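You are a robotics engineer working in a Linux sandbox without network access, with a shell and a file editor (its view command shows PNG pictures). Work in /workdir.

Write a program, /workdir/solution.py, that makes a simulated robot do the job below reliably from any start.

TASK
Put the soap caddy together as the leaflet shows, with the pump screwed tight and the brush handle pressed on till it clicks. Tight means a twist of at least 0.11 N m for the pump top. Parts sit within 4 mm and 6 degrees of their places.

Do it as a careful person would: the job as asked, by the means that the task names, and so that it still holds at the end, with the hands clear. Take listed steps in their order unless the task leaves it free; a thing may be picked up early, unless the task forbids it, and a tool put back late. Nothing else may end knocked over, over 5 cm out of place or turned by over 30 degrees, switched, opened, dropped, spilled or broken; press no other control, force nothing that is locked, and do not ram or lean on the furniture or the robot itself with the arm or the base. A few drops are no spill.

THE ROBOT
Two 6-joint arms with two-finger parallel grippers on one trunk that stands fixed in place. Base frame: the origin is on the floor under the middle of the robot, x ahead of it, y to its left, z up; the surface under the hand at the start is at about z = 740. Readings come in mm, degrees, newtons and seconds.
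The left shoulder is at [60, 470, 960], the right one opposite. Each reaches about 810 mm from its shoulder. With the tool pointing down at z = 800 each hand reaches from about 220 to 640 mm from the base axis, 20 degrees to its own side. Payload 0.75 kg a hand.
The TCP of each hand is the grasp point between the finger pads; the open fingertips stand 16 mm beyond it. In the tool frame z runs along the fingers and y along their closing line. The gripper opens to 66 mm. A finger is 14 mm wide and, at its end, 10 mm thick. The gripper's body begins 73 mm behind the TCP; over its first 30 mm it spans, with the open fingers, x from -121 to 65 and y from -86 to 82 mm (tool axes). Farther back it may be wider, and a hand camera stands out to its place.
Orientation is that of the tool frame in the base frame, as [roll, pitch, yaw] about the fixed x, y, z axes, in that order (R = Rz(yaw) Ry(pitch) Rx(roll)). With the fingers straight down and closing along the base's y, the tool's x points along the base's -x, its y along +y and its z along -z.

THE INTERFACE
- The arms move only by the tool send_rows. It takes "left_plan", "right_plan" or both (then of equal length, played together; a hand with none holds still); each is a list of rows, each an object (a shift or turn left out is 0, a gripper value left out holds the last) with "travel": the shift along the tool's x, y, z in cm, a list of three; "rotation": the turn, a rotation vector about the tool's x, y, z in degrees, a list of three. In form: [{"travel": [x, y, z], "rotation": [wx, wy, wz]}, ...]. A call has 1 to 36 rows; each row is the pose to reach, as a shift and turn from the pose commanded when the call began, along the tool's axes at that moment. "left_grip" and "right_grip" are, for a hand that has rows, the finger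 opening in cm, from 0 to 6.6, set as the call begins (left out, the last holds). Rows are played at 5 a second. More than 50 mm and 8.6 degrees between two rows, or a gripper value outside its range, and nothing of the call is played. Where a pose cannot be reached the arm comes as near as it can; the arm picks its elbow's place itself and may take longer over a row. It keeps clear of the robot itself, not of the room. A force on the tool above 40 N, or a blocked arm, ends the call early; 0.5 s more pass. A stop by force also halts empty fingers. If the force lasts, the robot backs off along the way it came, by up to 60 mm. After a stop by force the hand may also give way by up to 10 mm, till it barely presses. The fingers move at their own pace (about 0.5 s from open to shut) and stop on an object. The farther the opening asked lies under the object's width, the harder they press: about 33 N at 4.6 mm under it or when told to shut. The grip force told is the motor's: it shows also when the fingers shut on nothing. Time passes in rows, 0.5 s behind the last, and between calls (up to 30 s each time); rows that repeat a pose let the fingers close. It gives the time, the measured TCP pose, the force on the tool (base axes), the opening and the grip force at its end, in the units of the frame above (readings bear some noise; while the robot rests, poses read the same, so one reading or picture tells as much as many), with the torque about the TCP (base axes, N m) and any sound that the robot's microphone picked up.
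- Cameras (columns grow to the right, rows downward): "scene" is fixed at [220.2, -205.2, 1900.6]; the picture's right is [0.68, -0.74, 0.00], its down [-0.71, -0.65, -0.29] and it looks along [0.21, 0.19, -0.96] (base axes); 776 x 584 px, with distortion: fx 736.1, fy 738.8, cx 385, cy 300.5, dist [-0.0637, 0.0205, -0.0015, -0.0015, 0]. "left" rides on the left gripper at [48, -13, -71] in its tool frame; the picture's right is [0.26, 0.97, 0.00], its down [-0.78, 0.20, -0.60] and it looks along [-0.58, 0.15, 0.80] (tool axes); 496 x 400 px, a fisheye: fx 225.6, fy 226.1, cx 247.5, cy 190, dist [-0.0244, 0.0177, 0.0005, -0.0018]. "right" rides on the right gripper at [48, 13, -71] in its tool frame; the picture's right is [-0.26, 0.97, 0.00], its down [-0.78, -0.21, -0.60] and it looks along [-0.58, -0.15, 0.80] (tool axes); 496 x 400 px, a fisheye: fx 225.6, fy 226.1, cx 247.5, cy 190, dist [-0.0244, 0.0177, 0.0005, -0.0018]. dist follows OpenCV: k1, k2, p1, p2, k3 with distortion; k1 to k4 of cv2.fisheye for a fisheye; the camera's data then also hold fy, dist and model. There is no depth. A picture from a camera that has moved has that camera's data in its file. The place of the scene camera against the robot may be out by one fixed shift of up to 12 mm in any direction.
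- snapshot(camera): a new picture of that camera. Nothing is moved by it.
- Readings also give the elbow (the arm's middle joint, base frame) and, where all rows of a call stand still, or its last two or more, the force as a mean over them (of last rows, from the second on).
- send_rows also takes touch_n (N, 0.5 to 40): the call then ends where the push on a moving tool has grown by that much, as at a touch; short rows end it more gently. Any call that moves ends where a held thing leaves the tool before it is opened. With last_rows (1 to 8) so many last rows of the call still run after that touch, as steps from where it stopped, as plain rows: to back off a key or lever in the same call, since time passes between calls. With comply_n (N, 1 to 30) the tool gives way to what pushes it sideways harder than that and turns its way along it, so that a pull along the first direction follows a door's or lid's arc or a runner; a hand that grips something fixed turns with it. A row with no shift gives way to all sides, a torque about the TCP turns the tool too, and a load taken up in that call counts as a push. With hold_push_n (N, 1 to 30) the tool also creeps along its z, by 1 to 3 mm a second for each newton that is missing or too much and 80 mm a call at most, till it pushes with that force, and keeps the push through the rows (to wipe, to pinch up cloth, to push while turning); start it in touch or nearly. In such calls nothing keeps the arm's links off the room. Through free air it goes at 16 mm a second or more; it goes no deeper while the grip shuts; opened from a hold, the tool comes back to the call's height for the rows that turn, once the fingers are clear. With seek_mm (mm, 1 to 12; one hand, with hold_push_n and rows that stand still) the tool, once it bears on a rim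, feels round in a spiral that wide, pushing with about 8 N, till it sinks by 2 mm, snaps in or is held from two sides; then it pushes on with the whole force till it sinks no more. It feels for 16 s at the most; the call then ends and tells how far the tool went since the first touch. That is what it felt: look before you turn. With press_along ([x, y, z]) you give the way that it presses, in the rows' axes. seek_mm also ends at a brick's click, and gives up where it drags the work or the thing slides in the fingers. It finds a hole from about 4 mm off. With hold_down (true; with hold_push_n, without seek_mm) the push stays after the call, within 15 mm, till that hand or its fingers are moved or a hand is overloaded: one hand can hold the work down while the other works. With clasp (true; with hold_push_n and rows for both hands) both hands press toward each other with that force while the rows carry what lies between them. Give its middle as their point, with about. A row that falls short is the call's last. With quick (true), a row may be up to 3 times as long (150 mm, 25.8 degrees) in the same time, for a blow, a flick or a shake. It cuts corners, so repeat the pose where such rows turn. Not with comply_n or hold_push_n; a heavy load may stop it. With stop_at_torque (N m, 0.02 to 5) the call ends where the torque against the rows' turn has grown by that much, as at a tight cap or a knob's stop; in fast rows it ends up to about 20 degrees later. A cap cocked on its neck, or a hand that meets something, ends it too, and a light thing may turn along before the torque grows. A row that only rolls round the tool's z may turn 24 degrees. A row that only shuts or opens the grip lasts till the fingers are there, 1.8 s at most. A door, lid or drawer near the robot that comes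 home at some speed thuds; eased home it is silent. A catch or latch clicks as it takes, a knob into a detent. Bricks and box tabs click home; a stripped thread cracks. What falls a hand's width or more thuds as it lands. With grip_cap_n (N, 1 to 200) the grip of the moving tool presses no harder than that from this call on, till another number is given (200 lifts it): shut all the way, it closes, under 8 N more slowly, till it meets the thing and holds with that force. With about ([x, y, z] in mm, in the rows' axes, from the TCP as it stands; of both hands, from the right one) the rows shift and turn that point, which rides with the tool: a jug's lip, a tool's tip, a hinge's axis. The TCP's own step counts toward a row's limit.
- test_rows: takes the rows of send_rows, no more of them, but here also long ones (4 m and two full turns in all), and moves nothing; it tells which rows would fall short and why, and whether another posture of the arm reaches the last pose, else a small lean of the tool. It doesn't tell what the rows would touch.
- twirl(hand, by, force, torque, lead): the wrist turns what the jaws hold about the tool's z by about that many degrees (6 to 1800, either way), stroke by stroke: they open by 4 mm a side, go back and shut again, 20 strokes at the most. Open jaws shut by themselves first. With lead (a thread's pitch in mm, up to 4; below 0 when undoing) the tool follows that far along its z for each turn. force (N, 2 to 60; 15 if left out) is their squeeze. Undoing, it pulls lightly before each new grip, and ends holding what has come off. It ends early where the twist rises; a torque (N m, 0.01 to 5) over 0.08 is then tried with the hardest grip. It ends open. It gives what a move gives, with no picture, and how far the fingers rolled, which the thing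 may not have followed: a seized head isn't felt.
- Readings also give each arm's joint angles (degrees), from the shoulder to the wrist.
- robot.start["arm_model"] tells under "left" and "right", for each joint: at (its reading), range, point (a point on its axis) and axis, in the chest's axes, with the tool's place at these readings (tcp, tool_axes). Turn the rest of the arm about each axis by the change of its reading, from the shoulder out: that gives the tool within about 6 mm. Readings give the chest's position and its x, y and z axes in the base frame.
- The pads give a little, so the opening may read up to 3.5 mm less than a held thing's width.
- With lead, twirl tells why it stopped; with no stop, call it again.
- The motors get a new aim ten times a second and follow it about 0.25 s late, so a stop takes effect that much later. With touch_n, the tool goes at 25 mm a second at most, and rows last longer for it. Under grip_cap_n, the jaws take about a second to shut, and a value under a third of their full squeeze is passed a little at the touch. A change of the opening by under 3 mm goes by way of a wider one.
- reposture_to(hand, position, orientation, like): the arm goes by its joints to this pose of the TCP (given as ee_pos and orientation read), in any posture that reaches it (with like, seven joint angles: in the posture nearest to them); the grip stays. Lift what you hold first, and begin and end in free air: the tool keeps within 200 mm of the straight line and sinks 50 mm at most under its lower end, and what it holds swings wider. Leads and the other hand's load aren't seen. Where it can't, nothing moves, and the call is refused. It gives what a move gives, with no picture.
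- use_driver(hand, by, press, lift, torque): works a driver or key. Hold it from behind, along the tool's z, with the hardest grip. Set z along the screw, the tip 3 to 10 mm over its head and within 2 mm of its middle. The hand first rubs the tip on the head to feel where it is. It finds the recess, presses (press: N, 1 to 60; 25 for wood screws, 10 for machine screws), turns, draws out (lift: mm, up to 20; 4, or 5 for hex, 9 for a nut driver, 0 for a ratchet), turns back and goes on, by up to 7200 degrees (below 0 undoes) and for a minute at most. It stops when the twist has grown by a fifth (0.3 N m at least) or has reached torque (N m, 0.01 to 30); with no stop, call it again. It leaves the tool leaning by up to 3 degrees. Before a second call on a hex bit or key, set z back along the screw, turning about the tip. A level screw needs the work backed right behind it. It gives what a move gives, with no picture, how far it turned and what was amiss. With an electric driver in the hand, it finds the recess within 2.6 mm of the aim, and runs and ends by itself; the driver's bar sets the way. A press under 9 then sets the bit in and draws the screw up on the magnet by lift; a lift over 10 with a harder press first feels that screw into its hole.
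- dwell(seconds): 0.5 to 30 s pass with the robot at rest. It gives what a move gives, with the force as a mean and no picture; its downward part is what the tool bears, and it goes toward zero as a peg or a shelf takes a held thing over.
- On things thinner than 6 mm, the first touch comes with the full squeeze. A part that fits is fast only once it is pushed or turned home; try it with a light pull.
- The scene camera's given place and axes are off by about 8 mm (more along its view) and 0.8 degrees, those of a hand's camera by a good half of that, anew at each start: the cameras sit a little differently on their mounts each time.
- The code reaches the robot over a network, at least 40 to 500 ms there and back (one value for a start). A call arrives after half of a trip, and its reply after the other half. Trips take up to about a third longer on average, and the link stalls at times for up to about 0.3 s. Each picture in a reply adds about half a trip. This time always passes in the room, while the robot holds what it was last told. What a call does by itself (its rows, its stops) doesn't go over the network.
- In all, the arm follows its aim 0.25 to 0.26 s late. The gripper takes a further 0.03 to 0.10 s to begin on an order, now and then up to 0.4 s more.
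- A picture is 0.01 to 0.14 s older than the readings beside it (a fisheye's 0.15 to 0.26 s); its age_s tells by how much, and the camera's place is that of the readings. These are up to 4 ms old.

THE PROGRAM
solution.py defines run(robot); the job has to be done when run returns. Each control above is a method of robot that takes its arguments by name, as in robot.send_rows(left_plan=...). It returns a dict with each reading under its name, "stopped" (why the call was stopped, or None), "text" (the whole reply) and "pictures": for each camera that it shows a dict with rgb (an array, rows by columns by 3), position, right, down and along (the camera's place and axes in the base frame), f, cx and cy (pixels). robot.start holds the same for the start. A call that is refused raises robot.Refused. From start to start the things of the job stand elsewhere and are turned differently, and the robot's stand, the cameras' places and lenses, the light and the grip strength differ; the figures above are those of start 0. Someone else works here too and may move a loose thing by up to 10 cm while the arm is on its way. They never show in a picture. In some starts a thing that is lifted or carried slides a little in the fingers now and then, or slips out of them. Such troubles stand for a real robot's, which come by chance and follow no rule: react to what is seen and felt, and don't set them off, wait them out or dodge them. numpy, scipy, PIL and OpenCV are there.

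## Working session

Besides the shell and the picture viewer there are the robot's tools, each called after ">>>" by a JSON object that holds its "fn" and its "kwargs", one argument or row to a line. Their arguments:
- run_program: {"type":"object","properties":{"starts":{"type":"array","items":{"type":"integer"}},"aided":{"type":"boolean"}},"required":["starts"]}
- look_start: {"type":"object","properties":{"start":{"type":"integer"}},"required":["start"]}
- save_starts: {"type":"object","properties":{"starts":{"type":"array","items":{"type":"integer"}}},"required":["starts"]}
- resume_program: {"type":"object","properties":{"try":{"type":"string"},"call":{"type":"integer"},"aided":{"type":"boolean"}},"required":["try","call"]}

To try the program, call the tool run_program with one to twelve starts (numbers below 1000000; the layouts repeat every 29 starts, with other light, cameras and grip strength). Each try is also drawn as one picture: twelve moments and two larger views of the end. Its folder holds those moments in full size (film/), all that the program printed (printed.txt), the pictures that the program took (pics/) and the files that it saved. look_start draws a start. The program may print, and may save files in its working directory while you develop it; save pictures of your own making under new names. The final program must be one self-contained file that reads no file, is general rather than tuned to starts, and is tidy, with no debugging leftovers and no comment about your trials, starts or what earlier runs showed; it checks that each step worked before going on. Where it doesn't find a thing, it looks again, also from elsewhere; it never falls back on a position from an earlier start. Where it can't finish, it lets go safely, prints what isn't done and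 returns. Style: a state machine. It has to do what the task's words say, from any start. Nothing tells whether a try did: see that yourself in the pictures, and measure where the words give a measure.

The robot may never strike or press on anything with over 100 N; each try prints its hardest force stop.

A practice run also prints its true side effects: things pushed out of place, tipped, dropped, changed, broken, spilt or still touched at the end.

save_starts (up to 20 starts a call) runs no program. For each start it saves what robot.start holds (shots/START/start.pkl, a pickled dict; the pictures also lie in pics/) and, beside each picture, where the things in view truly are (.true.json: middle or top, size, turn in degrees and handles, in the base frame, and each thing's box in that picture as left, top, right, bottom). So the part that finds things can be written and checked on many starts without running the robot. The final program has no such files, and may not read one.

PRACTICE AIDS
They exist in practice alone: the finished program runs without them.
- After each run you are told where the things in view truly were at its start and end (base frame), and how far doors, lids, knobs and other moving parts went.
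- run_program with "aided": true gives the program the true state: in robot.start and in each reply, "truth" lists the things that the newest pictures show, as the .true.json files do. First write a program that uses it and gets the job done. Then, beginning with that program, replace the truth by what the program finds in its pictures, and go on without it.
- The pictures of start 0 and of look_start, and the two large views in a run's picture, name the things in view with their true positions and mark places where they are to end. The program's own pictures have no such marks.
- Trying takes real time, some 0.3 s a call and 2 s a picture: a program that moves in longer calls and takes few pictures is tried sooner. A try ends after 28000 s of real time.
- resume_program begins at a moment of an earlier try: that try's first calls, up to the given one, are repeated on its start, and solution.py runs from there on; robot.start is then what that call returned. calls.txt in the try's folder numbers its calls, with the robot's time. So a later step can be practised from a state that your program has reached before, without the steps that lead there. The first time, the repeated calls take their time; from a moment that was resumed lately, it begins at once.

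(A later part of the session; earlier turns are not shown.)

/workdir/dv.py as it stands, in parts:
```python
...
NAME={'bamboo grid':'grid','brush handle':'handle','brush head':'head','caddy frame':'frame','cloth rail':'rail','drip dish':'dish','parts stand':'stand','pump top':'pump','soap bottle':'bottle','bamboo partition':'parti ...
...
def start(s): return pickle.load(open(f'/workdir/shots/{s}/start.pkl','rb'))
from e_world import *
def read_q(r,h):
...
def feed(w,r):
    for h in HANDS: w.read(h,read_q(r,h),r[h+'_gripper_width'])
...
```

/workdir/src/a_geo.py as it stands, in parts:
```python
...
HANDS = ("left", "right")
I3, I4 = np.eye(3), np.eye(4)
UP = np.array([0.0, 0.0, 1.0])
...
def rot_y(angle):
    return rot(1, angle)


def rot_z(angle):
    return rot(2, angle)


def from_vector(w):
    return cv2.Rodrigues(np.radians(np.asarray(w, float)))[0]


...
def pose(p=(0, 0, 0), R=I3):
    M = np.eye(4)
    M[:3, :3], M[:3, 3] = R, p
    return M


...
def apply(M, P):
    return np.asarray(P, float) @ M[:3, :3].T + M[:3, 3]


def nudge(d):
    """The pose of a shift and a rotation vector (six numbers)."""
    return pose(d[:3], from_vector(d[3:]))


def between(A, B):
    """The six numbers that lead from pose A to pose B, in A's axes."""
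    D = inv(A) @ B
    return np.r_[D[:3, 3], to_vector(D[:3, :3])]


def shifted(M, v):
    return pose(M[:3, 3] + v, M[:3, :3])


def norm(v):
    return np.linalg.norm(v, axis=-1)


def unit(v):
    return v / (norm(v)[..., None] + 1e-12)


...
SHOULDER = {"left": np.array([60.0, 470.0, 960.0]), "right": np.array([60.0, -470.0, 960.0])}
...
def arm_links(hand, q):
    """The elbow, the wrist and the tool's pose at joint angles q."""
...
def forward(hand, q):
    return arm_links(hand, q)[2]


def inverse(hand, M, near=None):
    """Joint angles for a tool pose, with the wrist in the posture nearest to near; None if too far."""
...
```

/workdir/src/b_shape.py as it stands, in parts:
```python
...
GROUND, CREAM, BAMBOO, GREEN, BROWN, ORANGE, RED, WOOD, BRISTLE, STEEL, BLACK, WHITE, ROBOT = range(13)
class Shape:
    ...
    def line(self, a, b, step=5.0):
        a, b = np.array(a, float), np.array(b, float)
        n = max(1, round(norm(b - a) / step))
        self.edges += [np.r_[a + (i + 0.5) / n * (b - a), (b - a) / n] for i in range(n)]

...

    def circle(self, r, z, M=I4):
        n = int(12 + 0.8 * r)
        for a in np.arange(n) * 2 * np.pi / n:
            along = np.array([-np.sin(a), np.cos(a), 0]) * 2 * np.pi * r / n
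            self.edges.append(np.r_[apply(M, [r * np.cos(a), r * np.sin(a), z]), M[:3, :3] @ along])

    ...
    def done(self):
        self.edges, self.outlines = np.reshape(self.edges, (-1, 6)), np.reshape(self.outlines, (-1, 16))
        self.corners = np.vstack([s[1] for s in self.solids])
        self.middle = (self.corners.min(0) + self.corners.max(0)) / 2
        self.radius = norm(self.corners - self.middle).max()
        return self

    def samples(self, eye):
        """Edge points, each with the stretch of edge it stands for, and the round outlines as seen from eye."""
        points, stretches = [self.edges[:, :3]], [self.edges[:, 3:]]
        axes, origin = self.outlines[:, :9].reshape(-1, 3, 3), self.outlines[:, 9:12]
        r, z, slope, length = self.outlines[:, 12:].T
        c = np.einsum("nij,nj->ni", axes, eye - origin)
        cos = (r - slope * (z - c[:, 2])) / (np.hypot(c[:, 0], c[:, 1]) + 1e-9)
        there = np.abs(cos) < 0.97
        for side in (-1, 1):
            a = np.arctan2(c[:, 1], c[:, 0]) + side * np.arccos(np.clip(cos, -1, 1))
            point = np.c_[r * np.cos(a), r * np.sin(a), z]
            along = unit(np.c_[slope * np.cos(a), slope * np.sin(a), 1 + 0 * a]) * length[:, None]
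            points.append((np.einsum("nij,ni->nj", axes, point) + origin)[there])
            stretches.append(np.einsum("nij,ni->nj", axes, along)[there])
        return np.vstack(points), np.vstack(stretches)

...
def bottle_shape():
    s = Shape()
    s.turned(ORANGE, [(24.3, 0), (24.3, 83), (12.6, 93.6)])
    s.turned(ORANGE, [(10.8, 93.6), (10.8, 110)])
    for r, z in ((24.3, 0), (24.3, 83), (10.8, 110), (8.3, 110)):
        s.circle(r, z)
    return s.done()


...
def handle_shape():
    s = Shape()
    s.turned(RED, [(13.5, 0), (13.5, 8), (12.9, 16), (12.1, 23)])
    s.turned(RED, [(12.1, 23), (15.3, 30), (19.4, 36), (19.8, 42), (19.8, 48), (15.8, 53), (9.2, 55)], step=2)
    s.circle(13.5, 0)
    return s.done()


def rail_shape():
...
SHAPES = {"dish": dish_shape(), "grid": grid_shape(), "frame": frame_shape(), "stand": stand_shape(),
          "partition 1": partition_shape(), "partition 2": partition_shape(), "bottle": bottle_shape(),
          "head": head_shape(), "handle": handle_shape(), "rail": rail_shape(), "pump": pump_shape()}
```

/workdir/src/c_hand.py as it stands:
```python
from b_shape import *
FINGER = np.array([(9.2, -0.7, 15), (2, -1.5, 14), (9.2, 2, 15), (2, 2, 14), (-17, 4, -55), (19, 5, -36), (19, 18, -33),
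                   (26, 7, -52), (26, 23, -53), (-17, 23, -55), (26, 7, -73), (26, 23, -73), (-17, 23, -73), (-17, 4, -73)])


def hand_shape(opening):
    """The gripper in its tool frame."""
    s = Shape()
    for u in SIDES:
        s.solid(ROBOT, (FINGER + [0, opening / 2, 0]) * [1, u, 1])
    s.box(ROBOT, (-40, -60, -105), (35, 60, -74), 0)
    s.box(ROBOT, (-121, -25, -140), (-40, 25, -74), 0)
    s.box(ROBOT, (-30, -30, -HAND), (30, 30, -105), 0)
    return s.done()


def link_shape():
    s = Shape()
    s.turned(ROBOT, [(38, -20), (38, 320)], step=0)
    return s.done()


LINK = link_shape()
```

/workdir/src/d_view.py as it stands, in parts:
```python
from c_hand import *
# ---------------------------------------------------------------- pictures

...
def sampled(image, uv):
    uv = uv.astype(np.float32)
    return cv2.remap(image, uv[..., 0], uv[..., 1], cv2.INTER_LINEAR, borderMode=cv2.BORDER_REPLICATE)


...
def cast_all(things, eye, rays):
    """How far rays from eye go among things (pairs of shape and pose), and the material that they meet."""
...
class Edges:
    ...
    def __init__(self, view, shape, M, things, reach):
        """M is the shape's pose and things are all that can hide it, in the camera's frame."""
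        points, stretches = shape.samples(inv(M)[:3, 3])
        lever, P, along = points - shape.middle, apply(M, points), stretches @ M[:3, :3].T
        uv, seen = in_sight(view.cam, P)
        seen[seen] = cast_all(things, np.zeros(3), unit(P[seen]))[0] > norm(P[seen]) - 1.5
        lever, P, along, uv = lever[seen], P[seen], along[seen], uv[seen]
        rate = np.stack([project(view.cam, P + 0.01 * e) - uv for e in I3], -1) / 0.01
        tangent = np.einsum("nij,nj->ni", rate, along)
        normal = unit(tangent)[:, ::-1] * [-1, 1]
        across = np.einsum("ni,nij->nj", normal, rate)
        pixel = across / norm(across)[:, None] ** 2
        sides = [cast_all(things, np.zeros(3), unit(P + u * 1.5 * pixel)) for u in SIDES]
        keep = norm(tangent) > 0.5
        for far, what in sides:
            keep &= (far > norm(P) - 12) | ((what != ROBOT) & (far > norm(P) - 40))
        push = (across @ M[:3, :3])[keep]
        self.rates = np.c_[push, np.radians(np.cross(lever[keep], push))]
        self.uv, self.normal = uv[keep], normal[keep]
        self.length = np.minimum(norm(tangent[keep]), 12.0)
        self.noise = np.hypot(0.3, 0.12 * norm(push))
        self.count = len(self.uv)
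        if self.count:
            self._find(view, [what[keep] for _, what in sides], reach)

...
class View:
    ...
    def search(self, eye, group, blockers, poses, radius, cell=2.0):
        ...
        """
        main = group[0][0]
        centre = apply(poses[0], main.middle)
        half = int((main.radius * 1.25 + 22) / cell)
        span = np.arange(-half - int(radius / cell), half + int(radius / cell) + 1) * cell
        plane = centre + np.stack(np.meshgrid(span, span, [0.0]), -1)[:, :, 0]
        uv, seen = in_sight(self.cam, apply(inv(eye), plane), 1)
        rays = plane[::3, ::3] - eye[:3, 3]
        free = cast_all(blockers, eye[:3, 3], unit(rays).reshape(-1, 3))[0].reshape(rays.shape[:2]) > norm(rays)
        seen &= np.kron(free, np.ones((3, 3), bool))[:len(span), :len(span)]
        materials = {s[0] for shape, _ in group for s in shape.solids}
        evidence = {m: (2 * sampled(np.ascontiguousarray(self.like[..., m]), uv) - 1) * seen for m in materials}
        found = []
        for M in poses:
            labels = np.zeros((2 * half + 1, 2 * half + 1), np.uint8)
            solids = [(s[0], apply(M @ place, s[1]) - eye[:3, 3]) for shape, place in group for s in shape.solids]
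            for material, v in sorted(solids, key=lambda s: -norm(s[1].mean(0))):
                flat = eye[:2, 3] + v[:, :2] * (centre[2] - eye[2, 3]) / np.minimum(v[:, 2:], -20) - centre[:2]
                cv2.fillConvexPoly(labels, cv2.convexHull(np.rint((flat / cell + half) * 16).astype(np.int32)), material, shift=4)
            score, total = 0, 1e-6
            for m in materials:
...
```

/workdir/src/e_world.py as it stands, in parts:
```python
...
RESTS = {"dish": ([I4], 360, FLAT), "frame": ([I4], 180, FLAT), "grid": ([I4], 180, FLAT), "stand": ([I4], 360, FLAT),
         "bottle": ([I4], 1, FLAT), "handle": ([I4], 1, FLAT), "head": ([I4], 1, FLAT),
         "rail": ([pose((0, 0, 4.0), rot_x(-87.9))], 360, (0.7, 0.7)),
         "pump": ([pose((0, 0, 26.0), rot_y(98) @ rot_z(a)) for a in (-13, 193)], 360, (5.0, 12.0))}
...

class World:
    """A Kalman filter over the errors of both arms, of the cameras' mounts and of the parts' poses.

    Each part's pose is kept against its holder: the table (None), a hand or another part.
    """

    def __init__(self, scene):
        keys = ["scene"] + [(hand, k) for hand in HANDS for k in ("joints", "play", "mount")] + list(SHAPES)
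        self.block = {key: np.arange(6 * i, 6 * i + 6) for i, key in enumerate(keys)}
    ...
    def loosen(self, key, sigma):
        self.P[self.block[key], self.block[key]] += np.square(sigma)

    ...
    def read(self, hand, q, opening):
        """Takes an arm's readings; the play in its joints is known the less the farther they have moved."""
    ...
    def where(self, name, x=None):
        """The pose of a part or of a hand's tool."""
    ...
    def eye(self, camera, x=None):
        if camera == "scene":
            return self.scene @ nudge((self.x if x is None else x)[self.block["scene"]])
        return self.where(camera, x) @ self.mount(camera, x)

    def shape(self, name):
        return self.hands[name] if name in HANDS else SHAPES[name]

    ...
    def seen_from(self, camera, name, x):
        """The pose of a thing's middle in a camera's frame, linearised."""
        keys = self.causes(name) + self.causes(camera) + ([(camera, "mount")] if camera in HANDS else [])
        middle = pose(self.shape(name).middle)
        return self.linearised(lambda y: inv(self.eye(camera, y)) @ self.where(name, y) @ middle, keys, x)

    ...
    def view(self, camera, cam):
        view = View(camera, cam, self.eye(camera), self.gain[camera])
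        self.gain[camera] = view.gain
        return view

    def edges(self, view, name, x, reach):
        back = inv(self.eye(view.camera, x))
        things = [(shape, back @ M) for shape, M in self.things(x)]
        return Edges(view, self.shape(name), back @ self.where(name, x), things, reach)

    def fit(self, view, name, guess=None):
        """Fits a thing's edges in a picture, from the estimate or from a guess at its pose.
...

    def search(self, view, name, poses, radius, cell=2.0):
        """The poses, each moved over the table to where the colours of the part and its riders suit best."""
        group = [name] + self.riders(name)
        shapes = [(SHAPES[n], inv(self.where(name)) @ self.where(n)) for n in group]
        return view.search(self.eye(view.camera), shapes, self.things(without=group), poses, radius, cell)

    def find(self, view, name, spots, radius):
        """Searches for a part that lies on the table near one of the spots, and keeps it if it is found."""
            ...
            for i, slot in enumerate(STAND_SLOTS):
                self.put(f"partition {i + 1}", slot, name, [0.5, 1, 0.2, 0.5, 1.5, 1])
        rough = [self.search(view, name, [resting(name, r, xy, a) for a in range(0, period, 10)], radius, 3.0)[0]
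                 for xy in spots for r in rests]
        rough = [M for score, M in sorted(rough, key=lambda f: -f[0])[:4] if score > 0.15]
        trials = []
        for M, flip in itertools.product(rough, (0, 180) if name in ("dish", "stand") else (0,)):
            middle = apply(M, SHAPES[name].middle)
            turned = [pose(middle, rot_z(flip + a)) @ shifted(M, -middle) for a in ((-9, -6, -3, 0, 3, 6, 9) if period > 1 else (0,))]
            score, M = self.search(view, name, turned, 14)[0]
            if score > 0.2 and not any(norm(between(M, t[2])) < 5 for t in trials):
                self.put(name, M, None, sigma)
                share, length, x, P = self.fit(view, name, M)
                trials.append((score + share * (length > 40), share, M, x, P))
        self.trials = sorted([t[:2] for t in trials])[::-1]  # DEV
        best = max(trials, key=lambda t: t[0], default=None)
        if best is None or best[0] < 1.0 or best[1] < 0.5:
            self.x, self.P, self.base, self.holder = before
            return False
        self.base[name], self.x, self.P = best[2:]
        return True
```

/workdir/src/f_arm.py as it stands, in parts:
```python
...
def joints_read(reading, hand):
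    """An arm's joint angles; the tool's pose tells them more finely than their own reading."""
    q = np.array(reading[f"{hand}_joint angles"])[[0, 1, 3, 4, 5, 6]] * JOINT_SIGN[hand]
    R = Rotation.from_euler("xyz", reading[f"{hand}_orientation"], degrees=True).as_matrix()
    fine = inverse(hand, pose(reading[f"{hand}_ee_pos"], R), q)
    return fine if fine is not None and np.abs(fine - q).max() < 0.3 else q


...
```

>>> {"fn": "run_program", "kwargs": {
  "starts": [1,3],
  "aided": true
}}

```text
start 1: the program ran to its end; ended at 312 s after 168 calls; force stops 0; side effects: none; picture: runs/007_start1/film.png
truly, at the start (base frame, mm): drip dish middle [321.0, 90.0, 758.0], turned -85.0 degrees; bamboo grid middle [456.0, -7.0, 744.0], turned -95.0 degrees; caddy frame middle [529.0, 343.0, 770.0], turned -76.0 degrees; bamboo partition middle [562.0, -26.0, 785.0], turned -93.0 degrees; bamboo partition middle [559.0, -71.0, 785.0], turned -93.0 degrees; soap bottle middle [285.0, -160.0, 795.0], turned 145.0 degrees; brush head middle [608.0, -194.0, 761.0], turned -63.0 degrees; cloth rail middle [357.0, 317.0, 747.0], turned -97.0 degrees; pump top middle [435.0, 24.0, 764.0], turned 151.0 degrees; brush handle middle [443.0, -214.0, 767.0], turned -131.0 degrees; parts stand middle [559.0, -76.0, 781.0], turned -93.0 degrees; teal mailer left inner wall middle [313.0, -356.0, 741.0], turned to 0.0 degrees (shut 90.0, open 0.0); teal mailer left wall top middle [313.0, -390.0, 741.0], turned to 0.0 degrees (shut 90.0, open 0.0); teal mailer left back ear middle [402.0, -434.0, 741.0], turned to 0.0 degrees (shut 90.0, open 0.0); teal mailer left outer wall middle [313.0, -425.0, 741.0], turned to -0.0 degrees (shut 90.0,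 open 0.0); teal mailer left lid wing middle [493.0, -445.0, 741.0], turned to 0.0 degrees (shut 90.0, open 0.0)
truly, at the end (base frame, mm): drip dish middle [321.0, 90.0, 758.0], turned -85.0 degrees; bamboo grid middle [456.0, -7.0, 744.0], turned -95.0 degrees; caddy frame middle [529.0, 343.0, 770.0], turned -76.0 degrees; bamboo partition middle [562.0, -26.0, 785.0], turned -93.0 degrees; bamboo partition middle [559.0, -71.0, 785.0], turned -93.0 degrees; soap bottle middle [285.0, -160.0, 795.0], turned 145.0 degrees; brush head middle [608.0, -194.0, 761.0], turned -63.0 degrees; cloth rail middle [357.0, 317.0, 747.0], turned -97.0 degrees; pump top middle [435.0, 24.0, 764.0], turned 151.0 degrees; brush handle middle [443.0, -214.0, 767.0], turned -131.0 degrees; parts stand middle [559.0, -76.0, 781.0], turned -93.0 degrees; leaflet middle [711.0, 170.0, 873.0], turned -89.0 degrees; teal mailer left inner wall middle [313.0, -356.0, 741.0], turned to 0.0 degrees (shut 90.0, open 0.0); teal mailer left wall top middle [313.0, -390.0, 741.0], turned to 0.0 degrees (shut 90.0, open 0.0); teal mailer left back ear middle [402.0, -434.0, 741.0], turned to 0.0 degrees (shut 90.0, open 0.0); teal mailer left outer wall middle [313.0, -425.0, 741.0], turned to -0.0 degrees (shut 90.0, open 0.0)
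truly, parts that move: teal mailer left inner wall turns from 90 (shut) to 0 (open) degrees: 0 at the start, 0 to 0 on the way, 0 at the end; teal mailer left wall top turns from 90 (shut) to 0 (open) degrees: 0 at the start, 0 to 0 on the way, 0 at the end; teal mailer left back ear turns from 90 (shut) to 0 (open) degrees: 0 at the start, 0 to 0 on the way, 0 at the end; teal mailer left outer wall turns from 90 (shut) to 0 (open) degrees: -0 at the start, -0 to -0 on the way, -0 at the end; teal mailer left lid wing turns from 90 (shut) to 0 (open) degrees: 0 at the start, 0 to 0 on the way, 0 at the end; teal mailer left front ear turns from 90 (shut) to 0 (open) degrees: -0 at the start, -0 to -0 on the way, -0 at the end; teal mailer front wall turns from 90 (shut) to 0 (open) degrees: 0 at the start, 0 to 0 on the way, 0 at the end

start 3: the program ran to its end; ended at 256 s after 168 calls; force stops 0; side effects: none; picture: runs/007_start3/film.png
truly, at the start (base frame, mm): drip dish middle [407.0, 53.0, 758.0], turned -92.0 degrees; bamboo grid middle [547.0, 68.0, 744.0], turned -94.0 degrees; caddy frame middle [547.0, 291.0, 770.0], turned 97.0 degrees; bamboo partition middle [628.0, -82.0, 785.0], turned -95.0 degrees; bamboo partition middle [624.0, -127.0, 785.0], turned -95.0 degrees; soap bottle middle [477.0, -118.0, 795.0], turned -9.0 degrees; brush head middle [391.0, -158.0, 761.0], turned -164.0 degrees; cloth rail middle [374.0, 305.0, 747.0], turned -85.0 degrees; pump top middle [662.0, -218.0, 756.0], turned 45.0 degrees; brush handle middle [514.0, -218.0, 767.0], turned -120.0 degrees; teal mailer left inner wall middle [363.0, -356.0, 741.0], turned to 0.0 degrees (shut 90.0, open 0.0); teal mailer left wall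 top middle [363.0, -390.0, 741.0], turned to 0.0 degrees (shut 90.0, open 0.0); teal mailer left outer wall middle [363.0, -425.0, 741.0], turned to -0.0 degrees (shut 90.0, open 0.0); teal mailer left front ear middle [274.0, -434.0, 741.0], turned to -0.0 degrees (shut 90.0, open 0.0); teal mailer left back ear middle [452.0, -434.0, 741.0], turned to 0.0 degrees (shut 90.0, open 0.0); parts stand middle [624.0, -132.0, 781.0], turned -95.0 degrees
truly, at the end (base frame, mm): drip dish middle [407.0, 53.0, 758.0], turned -92.0 degrees; bamboo grid middle [547.0, 68.0, 744.0], turned -94.0 degrees; caddy frame middle [547.0, 291.0, 770.0], turned 97.0 degrees; bamboo partition middle [628.0, -82.0, 785.0], turned -95.0 degrees; bamboo partition middle [624.0, -127.0, 785.0], turned -95.0 degrees; soap bottle middle [477.0, -118.0, 795.0], turned -9.0 degrees; brush head middle [391.0, -158.0, 761.0], turned -164.0 degrees; cloth rail middle [374.0, 305.0, 747.0], turned -85.0 degrees; pump top middle [662.0, -218.0, 756.0], turned 45.0 degrees; brush handle middle [514.0, -218.0, 767.0], turned -120.0 degrees; parts stand middle [624.0, -132.0, 781.0], turned -95.0 degrees; teal mailer left inner wall middle [363.0, -356.0, 741.0], turned to 0.0 degrees (shut 90.0, open 0.0); teal mailer left wall top middle [363.0, -390.0, 741.0], turned to 0.0 degrees (shut 90.0, open 0.0); leaflet middle [782.0, 103.0, 873.0], turned -91.0 degrees; teal mailer left outer wall middle [363.0, -425.0, 741.0], turned to -0.0 degrees (shut 90.0, open 0.0); teal mailer left back ear middle [452.0, -434.0, 741.0], turned to 0.0 degrees (shut 90.0, open 0.0)
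truly, parts that move: teal mailer left inner wall turns from 90 (shut) to 0 (open) degrees: 0 at the start, 0 to 0 on the way, 0 at the end; teal mailer left wall top turns from 90 (shut) to 0 (open) degrees: 0 at the start, 0 to 0 on the way, 0 at the end; teal mailer left outer wall turns from 90 (shut) to 0 (open) degrees: -0 at the start, -0 to -0 on the way, -0 at the end; teal mailer left front ear turns from 90 (shut) to 0 (open) degrees: -0 at the start, -0 to -0 on the way, -0 at the end; teal mailer left back ear turns from 90 (shut) to 0 (open) degrees: 0 at the start, 0 to 0 on the way, 0 at the end; teal mailer front wall turns from 90 (shut) to 0 (open) degrees: 0 at the start, 0 to 0 on the way, 0 at the end
```

```bash
ls /workdir/runs
```

```text
002_start1
004_start0
005_start0
006_start2
007_start1
007_start3
```

```bash
cd /workdir; ls -l --time-style=full-iso runs/007_start*/log.pkl runs/007_start*/film.png runs/007_start*/pics | grep -v 'pics/\|_[lrs].*\.\(png\|json\)' | head; sed -i 's/^from e_world import \*/from f_arm import */' dv.py; cat >> dv.py <<'E'
def load(run): return pickle.load(open(f'/workdir/runs/{run}/log.pkl','rb'))
def rp(r,h): return pose(r[h+'_ee_pos'],Rotation.from_euler('xyz',r[h+'_orientation'],degrees=True).as_matrix())
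E
cat > t5.py <<'E'
from dv import *
from scipy.optimize import least_squares
for run in sys.argv[1:]:
  D=load(run); E={}
  for e in D['log']:
    if e['name']!='send_rows': continue
    tag,h,q0,q1,cmd=e['tag']; q=joints_read(e['r'],h); d=between(forward(h,q1),forward(h,q))
    E.setdefault(tag,[]).append(np.r_[q-q1,norm(d[:3]),norm(d[3:]),len(e['k'][h+'_plan'])])
  for t,v in E.items(): print(run,t,len(v),np.sqrt(np.mean(np.square(v),0)))
  for h in HANDS:
    R=[]; last=joints_read(D['start'],h)
    for e in D['log']:
        if e['name']!='send_rows' or e['tag'][1]!=h: continue
        row=e['k'][h+'_plan'][-1]; q=joints_read(e['r'],h); s=np.sign(q-last)*(np.abs(q-last)>.25); last=q
        el,wr,M=arm_links(h,q); a=rot_z(q[0])[:,0]
        t=M[:3,2]@a; e_=(el-SHOULDER[h])@a/300; f=(wr-el)@a/300; ax5=(rot_z(q[0])@rot_y(q[1]+q[2])@rot_z(q[3]))
        tq=np.array([0,(.6*e_+.4*f+.1*t),f+.25*t,np.cross(M[:3,2],-UP)@ax5[:,2],np.cross(M[:3,2],-UP)@ax5[:,1],0])
        R.append((q,pose(np.array(row['travel'])*10,from_vector(row['rotation'])),s,tq))
    def res(x,full=False):
        C=rp(D['start'],h)@nudge(x[:6]); o=[]
        for q,Dl,s,tq in R:
            C=C@Dl; qc=inverse(h,C,q); o.append((q-qc-(x[6:12]*tq-s*(x[12:18]+x[18:24]*np.abs(tq))))*np.abs(s))
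        return np.array(o) if full else np.r_[np.ravel(o),x[6:12]*.02,x[18:24]*.02]
    x=least_squares(res,np.zeros(24),loss='soft_l1',f_scale=.1).x; o=res(x,True)
    print(h,len(R),'E',x[:6],'\n sag',x[6:12],'w0',x[12:18],'w1',x[18:24],'\n rms',np.sqrt((o**2).sum(0)/(o!=0).sum(0)))
    if h=='left' and run==sys.argv[1]:
        for r,oo in list(zip(R,o))[:24]: print(r[0].round(),r[2],oo)
E
python t5.py 007_start1 007_start3
```

```text
-rw-r--r-- 1 agent agent 34027531 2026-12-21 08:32:51.403257021 +0000 runs/007_start1/log.pkl
-rw-r--r-- 1 agent agent 34030723 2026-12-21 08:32:20.399255952 +0000 runs/007_start3/log.pkl

runs/007_start1/pics:
total 15272

runs/007_start3/pics:
total 14792
007_start1  19 [ 0.1   0.15  0.29  0.28  0.26  1.74  2.08  1.76 17.31]
007_start1 long 20 [ 0.12  0.17  0.25  0.24  0.24  0.21  1.56  0.4  17.39]
007_start1 small0 20 [0.1  0.14 0.21 0.22 0.24 0.27 1.29 0.41 2.29]
007_start1 small15 20 [0.11 0.14 0.23 0.2  0.21 0.19 1.28 0.31 5.11]
007_start1 small3 20 [0.12 0.15 0.24 0.21 0.22 0.23 1.07 0.27 2.92]
007_start1 small1 20 [0.09 0.14 0.19 0.2  0.21 0.25 1.08 0.36 2.18]
left 54 E [-0.06  0.33 -7.33  0.92 -0.55 -0.05] 
 sag [-0.    1.6   0.42  0.68  0.23 -0.  ] w0 [0.13 0.01 0.45 0.08 0.24 0.15] w1 [-0.    1.05 -0.05  0.01 -0.16  0.  ] 
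 rms [0.06 0.12 0.2  0.13 0.18 0.19]
[  0. -20. 127.  -0.  74.   0.] [ 1. -1.  1. -0. -1.  1.] [ 0.07 -0.16  0.24 -0.   -0.21  0.19]
[-34.  12. 102.  -8.  46. -92.] [-1.  1. -1. -1. -1. -1.] [-0.02 -0.08  0.13 -0.01 -0.   -0.08]
[-34.  12. 103.  -8.  45. -91.] [-0. -1.  1. -1. -1.  1.] [ 0.   -0.15  0.38 -0.   -0.41 -0.1 ]
[-36.  11. 104.  -7.  44. -94.] [-1. -0.  1.  1. -1. -1.] [-0.07  0.    0.05 -0.04 -0.   -0.02]
[-35.  11. 104.  -8.  44. -93.] [ 1. -1.  1. -1. -1.  1.] [ 0.12 -0.05  0.03 -0.2   0.07  0.31]
[-35.  11. 104.  -7.  44. -94.] [-1.  1. -1.  1. -0. -1.] [ 0.02  0.13 -0.01 -0.26 -0.   -0.12]
[-47.  39.  60.   3.  72. -78.] [-1.  1. -1.  1.  1.  1.] [-0.07 -0.27  0.59  0.12 -0.52 -0.39]
[-47.  40.  59.   2.  73. -77.] [ 0.  1. -1. -1.  1.  1.] [-0.   -0.04  0.15  0.05 -0.22  0.13]
[-46.  42.  53.   2.  77. -78.] [ 1.  1. -1.  0.  1. -1.] [ 0.11 -0.09  0.29 -0.   -0.2   0.14]
[-46.  43.  52.   2.  77. -77.] [-0.  1. -1.  1.  1.  1.] [-0.    0.2  -0.3   0.11  0.23 -0.09]
[-46.  42.  53.   2.  76. -77.] [ 0. -1.  1. -0. -1.  0.] [-0.   -0.02 -0.02  0.   -0.03 -0.  ]
[-32.   8. 104. -17.  79.   7.] [ 1. -1.  1. -1.  1.  1.] [-0.1   0.12 -0.06  0.04  0.1  -0.4 ]
[-33.   8. 104. -17.  80.   7.] [-0. -0.  0.  1.  0. -0.] [ 0.   -0.    0.    0.05 -0.   -0.  ]
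[-33.  11. 101. -17.  79.   7.] [-1.  1. -1. -1. -1. -1.] [-0.08  0.16 -0.2   0.19  0.07 -0.07]
[-34.  11. 101. -17.  79.   6.] [-0. -1.  1. -0.  0. -1.] [ 0.   -0.05  0.09  0.   -0.    0.17]
[-34.  11. 101. -18.  80.   6.] [-0.  0. -0. -0.  1. -1.] [ 0.   -0.    0.    0.    0.17 -0.27]
[-44.   1. 118.  20.  59.   1.] [-1. -1.  1.  1. -1. -1.] [-0.03 -0.03  0.13  0.09 -0.06 -0.26]
[-44.   1. 118.  20.  59.   2.] [-0.  0. -1. -0.  0.  1.] [ 0.   -0.    0.14 -0.   -0.    0.14]
[-46.  -0. 118.  19.  61.   0.] [-1. -1. -1. -1.  1. -1.] [ 0.1   0.07 -0.19 -0.13 -0.05  0.18]
[-45.  -1. 118.  20.  61.   1.] [ 1. -1.  1.  1. -0.  1.] [ 0.04  0.15 -0.07 -0.19  0.    0.16]
[-46.  -1. 119.  19.  61.   0.] [-0. -0.  1. -0. -1. -1.] [ 0.    0.   -0.03  0.   -0.07  0.15]
[-26.  37.  67.  -0.  98. -56.] [ 1.  1. -1. -1.  1. -1.] [-0.08 -0.05  0.13 -0.02 -0.1   0.43]
[-26.  37.  68.   0.  98. -57.] [ 0. -0.  1.  1. -1. -1.] [-0.    0.    0.35  0.09 -0.22 -0.11]
[-26.  34.  69.  -0.  99. -56.] [-0. -1.  1. -1.  1.  1.] [ 0.    0.23 -0.16  0.06  0.06  0.01]
right 65 E [-1.03  1.2  -8.54 -0.85 -0.91  0.03] 
 sag [-0.    1.47  0.41  0.86  0.26 -0.  ] w0 [ 0.17  0.2   0.23 -0.02  0.11  0.16] w1 [-0.    0.72  0.16  0.59  0.15  0.  ] 
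 rms [0.1  0.11 0.16 0.16 0.16 0.19]
007_start3  19 [ 0.16  0.18  0.24  0.33  0.31  1.75  1.71  1.75 16.97]
007_start3 long 20 [ 0.13  0.22  0.28  0.31  0.28  0.22  1.68  0.43 17.43]
007_start3 small0 20 [0.12 0.15 0.24 0.15 0.26 0.27 1.44 0.38 2.4 ]
007_start3 small15 20 [0.12 0.16 0.2  0.15 0.24 0.22 1.56 0.31 5.22]
007_start3 small3 20 [0.12 0.15 0.28 0.2  0.33 0.25 1.23 0.35 2.87]
007_start3 small1 20 [0.09 0.15 0.22 0.21 0.21 0.24 1.39 0.37 2.26]
left 54 E [-0.78 -1.04 -8.5   0.82 -0.82  0.06] 
 sag [0.   1.5  0.4  0.52 0.3  0.  ] w0 [ 0.16  0.15 -0.37  0.07  0.1   0.16] w1 [0.   0.91 0.86 0.18 0.1  0.  ] 
 rms [0.14 0.12 0.15 0.18 0.17 0.29]
right 65 E [-0.08  0.22 -6.04 -0.5  -0.8  -0.04] 
 sag [0.   1.56 0.24 0.4  0.11 0.  ] w0 [0.15 0.43 0.33 0.12 0.07 0.18] w1 [ 0.    0.45  0.03 -0.14  0.66  0.  ] 
 rms [0.09 0.11 0.19 0.14 0.21 0.19]
```

```bash
cd /workdir; python -c "import matplotlib; print(matplotlib.__version__)"; cat > t6.py <<'E'
from dv import *
EE={('007_start1','left'):[-0.06,0.33,-7.33,0.92,-0.55,-0.05],('007_start1','right'):[-1.03,1.2,-8.54,-0.85,-0.91,0.03],('007_start3','left'):[-0.78,-1.04,-8.5,0.82,-0.82,0.06],('007_start3','right'):[-0.08,0.22,-6.04,-0.5,-0.8,-0.04]}
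im=np.full((800,1200,3),255,np.uint8)
for j in range(6):
    o=(j%3*400+200,j//3*400+200); sc=[200,60,120,200,200,200][j]
    cv2.line(im,(o[0]-190,o[1]),(o[0]+190,o[1]),(200,200,200)); cv2.line(im,(o[0],o[1]-190),(o[0],o[1]+190),(200,200,200)); cv2.line(im,(o[0]-190,o[1]+190),(o[0]+190,o[1]-190),(200,200,200)); cv2.putText(im,f'J{j+1} {sc}px/deg',(o[0]-190,o[1]-170),0,.5,(0,0,0))
for ci,((run,h),E) in enumerate(EE.items()):
    D=load(run); C=rp(D['start'],h)@nudge(np.array(E)); last=joints_read(D['start'],h)
    for e in D['log']:
        if e['name']!='send_rows' or e['tag'][1]!=h: continue
        row=e['k'][h+'_plan'][-1]; q=joints_read(e['r'],h); C=C@pose(np.array(row['travel'])*10,from_vector(row['rotation'])); qc=inverse(h,C,q)
        el,wr,M=arm_links(h,q); a=rot_z(q[0])[:,0]
        t=M[:3,2]@a; e_=(el-SHOULDER[h])@a/300; f=(wr-el)@a/300; ax5=(rot_z(q[0])@rot_y(q[1]+q[2])@rot_z(q[3]))
        tq=np.array([0,(.6*e_+.4*f+.1*t),f+.25*t,np.cross(M[:3,2],-UP)@ax5[:,2],np.cross(M[:3,2],-UP)@ax5[:,1],0])*[0,1.55,.38,.6,.23,0]
        free=last-qc-tq; new=q-qc-tq; last=q
        for j in range(6):
            sc=[200,60,120,200,200,200][j]; x=np.clip(free[j]*sc,-185,185)+np.random.uniform(-4,4)*(abs(free[j]*sc)>185)
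            cv2.circle(im,(int(j%3*400+200+x),int(j//3*400+200-new[j]*sc)),2,[(255,0,0),(0,150,0),(0,0,255),(0,0,0)][ci],-1)
cv2.imwrite('v/a.png',im)
E
python t6.py
```

```text
Traceback (most recent call last):
  File "<string>", line 1, in <module>
    import matplotlib; print(matplotlib.__version__)
    ^^^^^^^^^^^^^^^^^
ModuleNotFoundError: No module named 'matplotlib'
```

View /workdir/v/a.png

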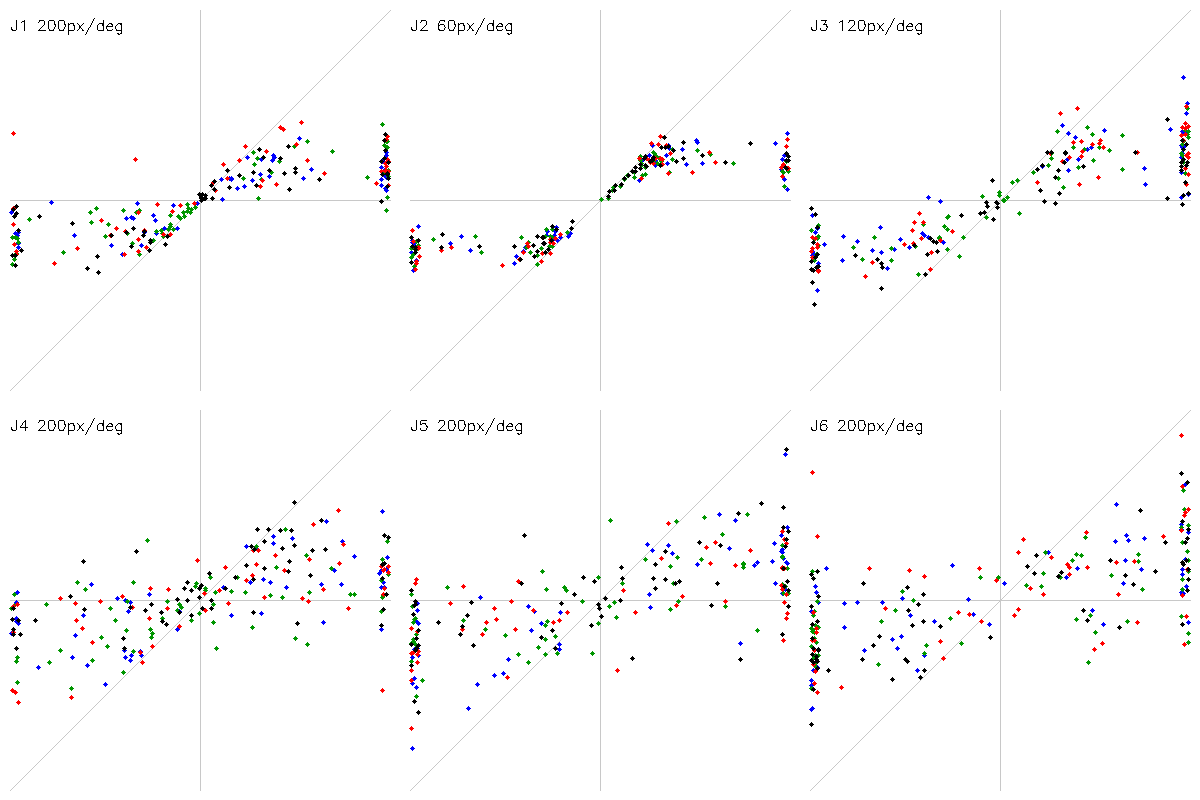

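```bash
cd /workdir; python - <<'E'
s=open('src/b_shape.py').read()
s=s.replace('''        self.edges += [np.r_[a + (i + 0.5) / n * (b - a), (b - a) / n] for i in range(n)]''','''        self.edges += [np.r_[a + (i + 0.5) / n * (b - a), (b - a) / n, 0] for i in range(n)]''')
s=s.replace('''    def circle(self, r, z, M=I4):
''','''    def circle(self, r, z, M=I4, smooth=False):
        """A round edge; a smooth one shows only where it is part of the outline."""
''').replace("M[:3, :3] @ along])","M[:3, :3] @ along, smooth])").replace("(-1, 6)), np.reshape","(-1, 7)), np.reshape")
s=s.replace('''        """Edge points, each with the stretch of edge it stands for, and the round outlines as seen from eye."""
        points, stretches = [self.edges[:, :3]], [self.edges[:, 3:]]''','''        """Points on the edges and on the round outlines seen from eye, the stretch each stands for, and which are smooth."""
        points, stretches = [self.edges[:, :3]], [self.edges[:, 3:6]]''')
s=s.replace('''        return np.vstack(points), np.vstack(stretches)''','''        points = np.vstack(points)
        return points, np.vstack(stretches), np.r_[self.edges[:, 6], np.zeros(len(points) - len(self.edges))] > 0''')
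s=s.replace('''    s.circle(13.5, 0)
''','''    s.circle(13.5, 0)
    for r, z in ((19.4, 36), (19.8, 48), (15.8, 53), (9.2, 55)):
        s.circle(r, z, smooth=True)
''')
s=s.replace('''    for r, z in ((24.3, 0), (24.3, 83), (10.8, 110), (8.3, 110)):
        s.circle(r, z)
''','''    for r, z in ((24.3, 0), (10.8, 110), (8.3, 110)):
        s.circle(r, z)
    s.circle(24.3, 83, smooth=True)
''')
open('src/b_shape.py','w').write(s)
s=open('src/d_view.py').read()
s=s.replace("points, stretches = shape.samples","points, stretches, smooth = shape.samples").replace("lever, P, along, uv = lever[seen], P[seen], along[seen], uv[seen]","lever, P, along, uv, smooth = lever[seen], P[seen], along[seen], uv[seen], smooth[seen]")
s=s.replace('''        keep = norm(tangent) > 0.5
''','''        keep = (norm(tangent) > 0.5) & ~(smooth & (sides[0][1] == sides[1][1]))
''')
s=s.replace('''        free = cast_all(blockers, eye[:3, 3], unit(rays).reshape(-1, 3))[0].reshape(rays.shape[:2]) > norm(rays)
        seen &= np.kron(free, np.ones((3, 3), bool))[:len(span), :len(span)]
        materials = {s[0] for shape, _ in group for s in shape.solids}
        evidence = {m: (2 * sampled(np.ascontiguousarray(self.like[..., m]), uv) - 1) * seen for m in materials}
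''','''        far, other = (a.reshape(rays.shape[:2]) for a in cast_all(blockers, eye[:3, 3], unit(rays).reshape(-1, 3)))
        free, other = (a.repeat(3, 0).repeat(3, 1)[:len(span), :len(span)] for a in (far > norm(rays), other))
        like = np.dstack([sampled(self.like[..., m], uv) for m in range(ROBOT + 1)])
        taken = np.take_along_axis(like, other[..., None], 2)[..., 0] * (other != ROBOT)
        materials = {s[0] for shape, _ in group for s in shape.solids}
        evidence = {m: (2 * like[..., m] * (1 - taken) - 1) * (seen & free) for m in materials}
''')
open('src/d_view.py','w').write(s)
s=open('src/e_world.py').read()
s=s.replace("(length > 40)","(length > 30)")
s=s.replace('''    def search(self''','''    def refine(self, view, name):
        """Fits a thing where it is expected, and takes the fit over if it is good. Gives whether it was."""
        rates = self.edges(view, name, self.x, 1).rates
        if len(rates) < 8:
            return False
        H = self.seen_from(view.camera, name, self.x)[1]
        guess = None
        if name in RESTS and np.percentile(np.einsum("ni,ij,nj->n", rates, H @ self.P @ H.T, rates), 80) > 7**2:
            middle = apply(self.where(name), SHAPES[name].middle)
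            score, guess = self.search(view, name, spun(self.where(name), middle, (-6, -3, 0, 3, 6)), 60)[0]
            if score < 0.25:
                return False
        share, length, x, P = self.fit(view, name, guess)
        self.note = f"{name} {share:.2f}/{self.last[2]:.0f}" if length else ""  # DEV
        if share < 0.6 or length < 40:
            return False
        self.x, self.P = x, P
        return True

    def look(self, view, first=()):
        """Refines all parts that show well in a picture, the largest first. Gives the names of those that fitted."""
        size = {n: self.edges(view, n, self.x, 1).length.sum() for n in self.base}
        order = sorted((n for n in size if size[n] > 150 or n in first), key=lambda n: (n not in first, -size[n]))
        self.notes = []  # DEV
        seen = []
        for name in order:
            self.note = name + " -"  # DEV
            if self.refine(view, name):
                seen.append(name)
            self.notes.append(self.note)  # DEV
        return seen

    def search(self''',1)
s=s.replace('''            turned = [pose(middle, rot_z(flip + a)) @ shifted(M, -middle) for a in ((-9, -6, -3, 0, 3, 6, 9) if period > 1 else (0,))]
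            score, M = self.search(view, name, turned, 14)[0]''','''            score, M = self.search(view, name, spun(M, middle, flip + np.arange(-9, 10, 3) if period > 1 else [0]), 14)[0]''')
s=s.replace('''class World:''','''def spun(M, point, angles):
    """Pose M turned about the vertical through a point, by each of the angles."""
    return [pose(point, rot_z(a)) @ shifted(M, -point) for a in angles]


class World:''',1)
open('src/e_world.py','w').write(s)
E
cat >> dv.py <<'E'
SPOTS=[np.array([x,y]) for x in(330,510,690) for y in(-340,-170,0,170,340)]
def truth_err(w,truth):
    o={}
    for t in truth or []:
        n=NAME.get(t['name'])
        if n=='partition' and 'size' in t:
            c=[m for m in('partition 1','partition 2') if m in w.base]
            if c: n=min(c,key=lambda m:norm(apply(w.where(m),SHAPES[m].middle)-t['centre']))
        if n in w.base and 'size' in t: o[n]=apply(w.where(n),SHAPES[n].middle)-t['centre']
    return o
E
cat > t7.py <<'E'
from dv import *
run=sys.argv[1]; D=load(run); w=World(D['start']['pictures']['scene']); feed(w,D['start']); rec=[]; tr={}
for i,e in enumerate(D['log']):
    if e['name']=='send_rows': feed(w,e['r']); continue
    c=e['k']['camera']; v=w.view(c,e['r']['pictures'][c]); t=time.time()
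    for x in e['r']['truth']: tr[x['name'],tuple(x.get('centre',()))]=x
    if not w.base:
        print([(n,w.find(v,n,SPOTS,95),np.round(w.trials[:1],2).tolist()) for n in RESTS]); continue
    if e['tag'][0]=='turn': break
    e0=w.eye(c); w.loosen((c,'play'),[.1]*6); seen=w.look(v); d=between(e0,w.eye(c))
    print(i,c,e['tag'][0],f'{time.time()-t:.1f}s d {norm(d[:3]):.1f} {norm(d[3:]):.2f}',d[3:],' '.join(n[:4]+n[n.rfind(' '):] for n in w.notes))
    rec.append((i,c,e['tag'][0],w.q[c].copy(),w.eye(c),len(seen)))
print({k:v.round(1).tolist() for k,v in truth_err(w,tr.values()).items()})
for h in HANDS: print(h,w.x[w.block[h,'joints']],w.x[w.block[h,'mount']],np.sqrt(np.diag(w.P))[w.block[h,'mount']])
pickle.dump((w,rec),open(f'/tmp/{run}.pkl','wb'))
E
export OMP_NUM_THREADS=1 OPENBLAS_NUM_THREADS=1; python t7.py 007_start1 > /tmp/o1 & python t7.py 007_start3 > /tmp/o2; wait; cat /tmp/o1; head -3 /tmp/o2; tail -3 /tmp/o2
```

```text
[('dish', True, [[1.85, 0.94]]), ('frame', True, [[1.57, 0.85]]), ('grid', True, [[1.7, 0.87]]), ('stand', True, [[1.73, 0.89]]), ('bottle', True, [[1.39, 0.73]]), ('handle', True, [[1.73, 0.82]]), ('head', True, [[1.35, 0.94]]), ('rail', True, [[1.78, 0.93]]), ('pump', True, [[1.43, 0.84]])]
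4 left long 1.1s d 18.6 5.33 [ 1.94  3.28 -3.73] dish - fram 0.88/8 rail 0.92/2 grid 0.92/7 pump 0.82/4
7 left small 1.1s d 0.6 0.09 [-0.07  0.05  0.02] dish 0.39/10 fram 0.86/2 rail 0.94/1 grid 0.78/2 pump 0.76/0
9 left small 0.7s d 0.3 0.07 [-0.04  0.05 -0.03] dish 0.34/13 fram 0.87/0 rail 0.94/1 grid 0.78/1 pump 0.72/1
12 left long 1.5s d 9.5 0.81 [-0.36 -0.17 -0.7 ] dish 0.42/20 stan 0.90/1 pump 0.72/4 grid 0.84/3 fram 0.89/1 rail 0.95/7 part 0.92/1 part 0.98/0
15 left small 1.6s d 0.6 0.51 [-0.34  0.16 -0.35] dish 0.35/1 stan 0.88/2 grid 0.80/2 pump 0.71/3 fram 0.88/1 rail 0.93/2 part 0.91/0 part 0.95/0
17 left small 1.4s d 1.0 0.17 [ 0.09 -0.12  0.08] dish 0.30/5 stan 0.88/1 grid 0.75/2 pump 0.73/1 fram 0.90/1 rail 0.96/1 part 0.93/0 part 0.93/0
20 left long 1.3s d 3.3 0.45 [ 0.32 -0.26 -0.19] dish 0.57/2 rail 0.97/2 grid 0.82/1 stan 0.78/0 pump 0.62/5 fram 0.69/1
23 left small 1.3s d 0.4 0.08 [ 0.05  0.01 -0.06] dish 0.42/5 rail 0.97/0 grid 0.56/0 stan 0.77/0 pump 0.48/0 fram 0.52/1
25 left small 1.2s d 0.4 0.13 [ 0.11 -0.   -0.08] dish 0.47/3 rail 0.99/0 grid 0.62/0 stan 0.76/0 pump 0.50/1 fram 0.51/0
28 left long 1.2s d 0.8 0.49 [ 0.15 -0.35  0.3 ] fram 0.93/1 rail 0.98/3 dish 0.48/8 stan 0.81/0 grid 0.84/0
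34 left long 0.5s d 1.0 0.12 [ 0.06  0.02 -0.1 ] fram 0.97/1 rail 0.95/1
40 left long 0.8s d 1.0 0.51 [-0.26 -0.26 -0.36] dish 0.42/1 rail 0.95/1 fram 0.87/1
46 left long 1.3s d 3.0 0.22 [ 0.08 -0.16 -0.13] dish 0.26/2 pump 0.69/2 fram 0.86/6 grid 0.70/2 bott 0.68/2
52 left long 0.6s d 0.6 0.09 [-0.03 -0.05  0.06] rail 0.94/0 fram 0.94/1 dish 0.65/1
58 left long 0.7s d 0.7 0.07 [ 0.06 -0.04 -0.01] fram 0.93/1 rail 0.97/2 dish 0.49/9
64 left long 1.1s d 0.9 0.30 [-0.29 -0.06  0.  ] dish 0.81/1 rail 0.98/2 grid 0.69/0 pump 0.75/6 stan 0.87/0 fram 0.79/0
71 right long 0.8s d 5.4 2.19 [-0.92  1.7  -1.02] dish 0.70/3 bott 0.93/4 pump 0.60/1 grid 0.78/3 hand 0.81/9
74 right small 0.5s d 0.6 0.21 [ 0.04 -0.15 -0.14] dish 0.68/2 bott 0.82/1 hand 0.83/1
76 right small 0.6s d 0.4 0.11 [ 0.04 -0.09  0.05] dish 0.66/2 bott 0.81/3 hand 0.85/0 pump 0.54/1
79 right long 1.5s d 10.7 0.75 [-0.32  0.52  0.44] dish 0.62/3 stan 0.72/8 grid 0.95/12 pump 0.55/4 rail 0.93/16 part 0.65/1 part 0.86/1 head 0.77/0
82 right small 1.1s d 0.9 0.22 [ 0.22 -0.04  0.02] dish 0.57/3 stan 0.71/1 grid 0.91/2 pump 0.52/4 rail 0.93/1 part 0.70/0 part 0.90/0 head 0.73/0
84 right small 1.3s d 0.8 0.12 [-0.1   0.07 -0.04] dish 0.64/2 stan 0.70/1 grid 0.89/4 pump 0.49/3 rail 0.93/6 part 0.74/1 part 0.86/0 head 0.75/0
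87 right long 0.7s d 1.0 0.23 [-0.   -0.23 -0.02] dish 0.53/1 bott 0.70/1 grid 0.79/0 pump 0.51/3 hand 0.85/1
90 right small 1.0s d 0.4 0.07 [ 0.03 -0.05  0.02] dish 0.59/1 bott 0.72/0 grid 0.78/0 pump 0.51/1 hand 0.86/0
92 right small 1.0s d 0.4 0.07 [ 0.06 -0.02 -0.04] dish 0.51/0 bott 0.63/1 grid 0.76/1 pump 0.50/3 hand 0.83/0
95 right long 1.6s d 2.4 0.63 [ 0.07 -0.57 -0.27] dish 0.58/3 fram 0.72/3 grid 0.75/1 bott 0.71/2 pump 0.47/1 stan 0.55/1 rail 0.91/1
101 right long 0.9s d 1.4 0.25 [ 0.03 -0.18 -0.17] stan 0.66/1 grid 0.75/1 pump 0.50/3 hand 0.92/0
107 right long 1.3s d 1.9 0.49 [0.16 0.19 0.42] dish 0.57/2 grid 0.78/2 bott 0.67/0 pump 0.47/3 fram 0.46/2 hand 0.92/1
113 right long 0.7s d 1.0 0.32 [ 0.32 -0.03  0.02] grid 0.89/1 stan 0.80/0 pump 0.55/5 part 0.88/2 head 0.76/1 hand 0.68/3
119 right long 0.8s d 0.8 0.27 [ 0.15 -0.22 -0.02] dish 0.68/1 grid 0.88/2 pump 0.55/3 stan 0.64/1 part 0.77/2 hand 0.81/9 part 0.90/0 rail 0.98/1
125 right long 0.8s d 0.8 0.44 [ 0.15 -0.41 -0.03] dish 0.49/3 stan 0.66/3 grid 0.79/7 rail 0.91/0 part 0.71/0 part 0.76/0
131 right long 1.0s d 0.7 0.08 [ 0.03  0.03 -0.07] dish 0.59/0 bott 0.71/1 stan 0.71/3 hand 0.87/0 head 0.69/1
138 right obs 1.6s d 1.6 0.39 [0.11 0.15 0.34] dish 0.83/3 stan 0.76/9 grid 0.70/3 pump 0.66/4 part 0.73/1 part 0.66/1 head 0.64/1
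{'dish': [0.2, -1.7, 0.7], 'grid': [0.1, -1.5, -0.0], 'frame': [0.7, -0.7, -0.4], 'partition 1': [0.4, -0.9, -0.2], 'partition 2': [1.1, -0.8, -0.3], 'bottle': [1.9, -2.1, -0.1], 'head': [0.1, -1.0, 0.1], 'rail': [-0.5, -1.4, 0.3], 'pump': [0.3, -2.0, 3.6], 'handle': [1.2, -2.0, 0.4], 'stand': [0.7, -0.7, -0.2]}
left [ 1.03  0.09 -0.32 -2.82  0.32 -1.62] [ 0.3  -0.78 -3.76  0.29  0.11 -0.05] [0.67 0.72 0.99 0.14 0.13 0.39]
right [-0.19 -0.23  0.5   0.31 -0.88 -1.6 ] [ 5.37  1.88 -5.25  0.17 -0.49 -0.  ] [0.77 0.78 1.25 0.18 0.16 0.39]
[('dish', True, [[1.87, 0.95]]), ('frame', True, [[1.72, 0.97]]), ('grid', True, [[1.78, 0.87]]), ('stand', True, [[1.63, 0.87]]), ('bottle', True, [[1.66, 0.86]]), ('handle', True, [[1.78, 0.87]]), ('head', True, [[1.71, 0.94]]), ('rail', True, [[1.78, 0.97]]), ('pump', True, [[1.56, 0.95]])]
4 left long 0.9s d 5.8 4.81 [-0.05  4.3  -2.15] fram 0.67/4 dish 0.60/9 grid 0.78/13 rail 0.59/39
7 left small 0.8s d 2.9 0.57 [-0.15 -0.47 -0.3 ] fram 0.67/9 dish 0.60/3 rail 0.68/13 grid 0.83/3
{'dish': [-4.5, 0.5, 0.4], 'grid': [-4.4, 1.8, -0.0], 'frame': [-5.2, 2.4, -0.5], 'partition 1': [-3.0, 1.8, -0.1], 'partition 2': [-2.6, 2.3, -0.3], 'bottle': [-2.5, 1.2, 0.3], 'head': [-3.0, 0.3, -0.1], 'rail': [-6.3, 1.3, 0.8], 'pump': [-1.5, 2.9, -0.0], 'handle': [-2.3, 2.0, 0.5], 'stand': [-3.1, 2.3, -0.3]}
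left [ 1.01 -0.29  0.47 -2.66  0.96 -0.65] [-4.48  2.16  3.53 -0.19 -0.03 -0.11] [0.57 0.69 0.85 0.13 0.13 0.39]
right [ 1.24  0.08  0.21 -2.79 -0.01  2.44] [-4.53  2.77 -1.38 -0.02  0.25  0.01] [0.76 0.74 1.11 0.17 0.16 0.39]
```

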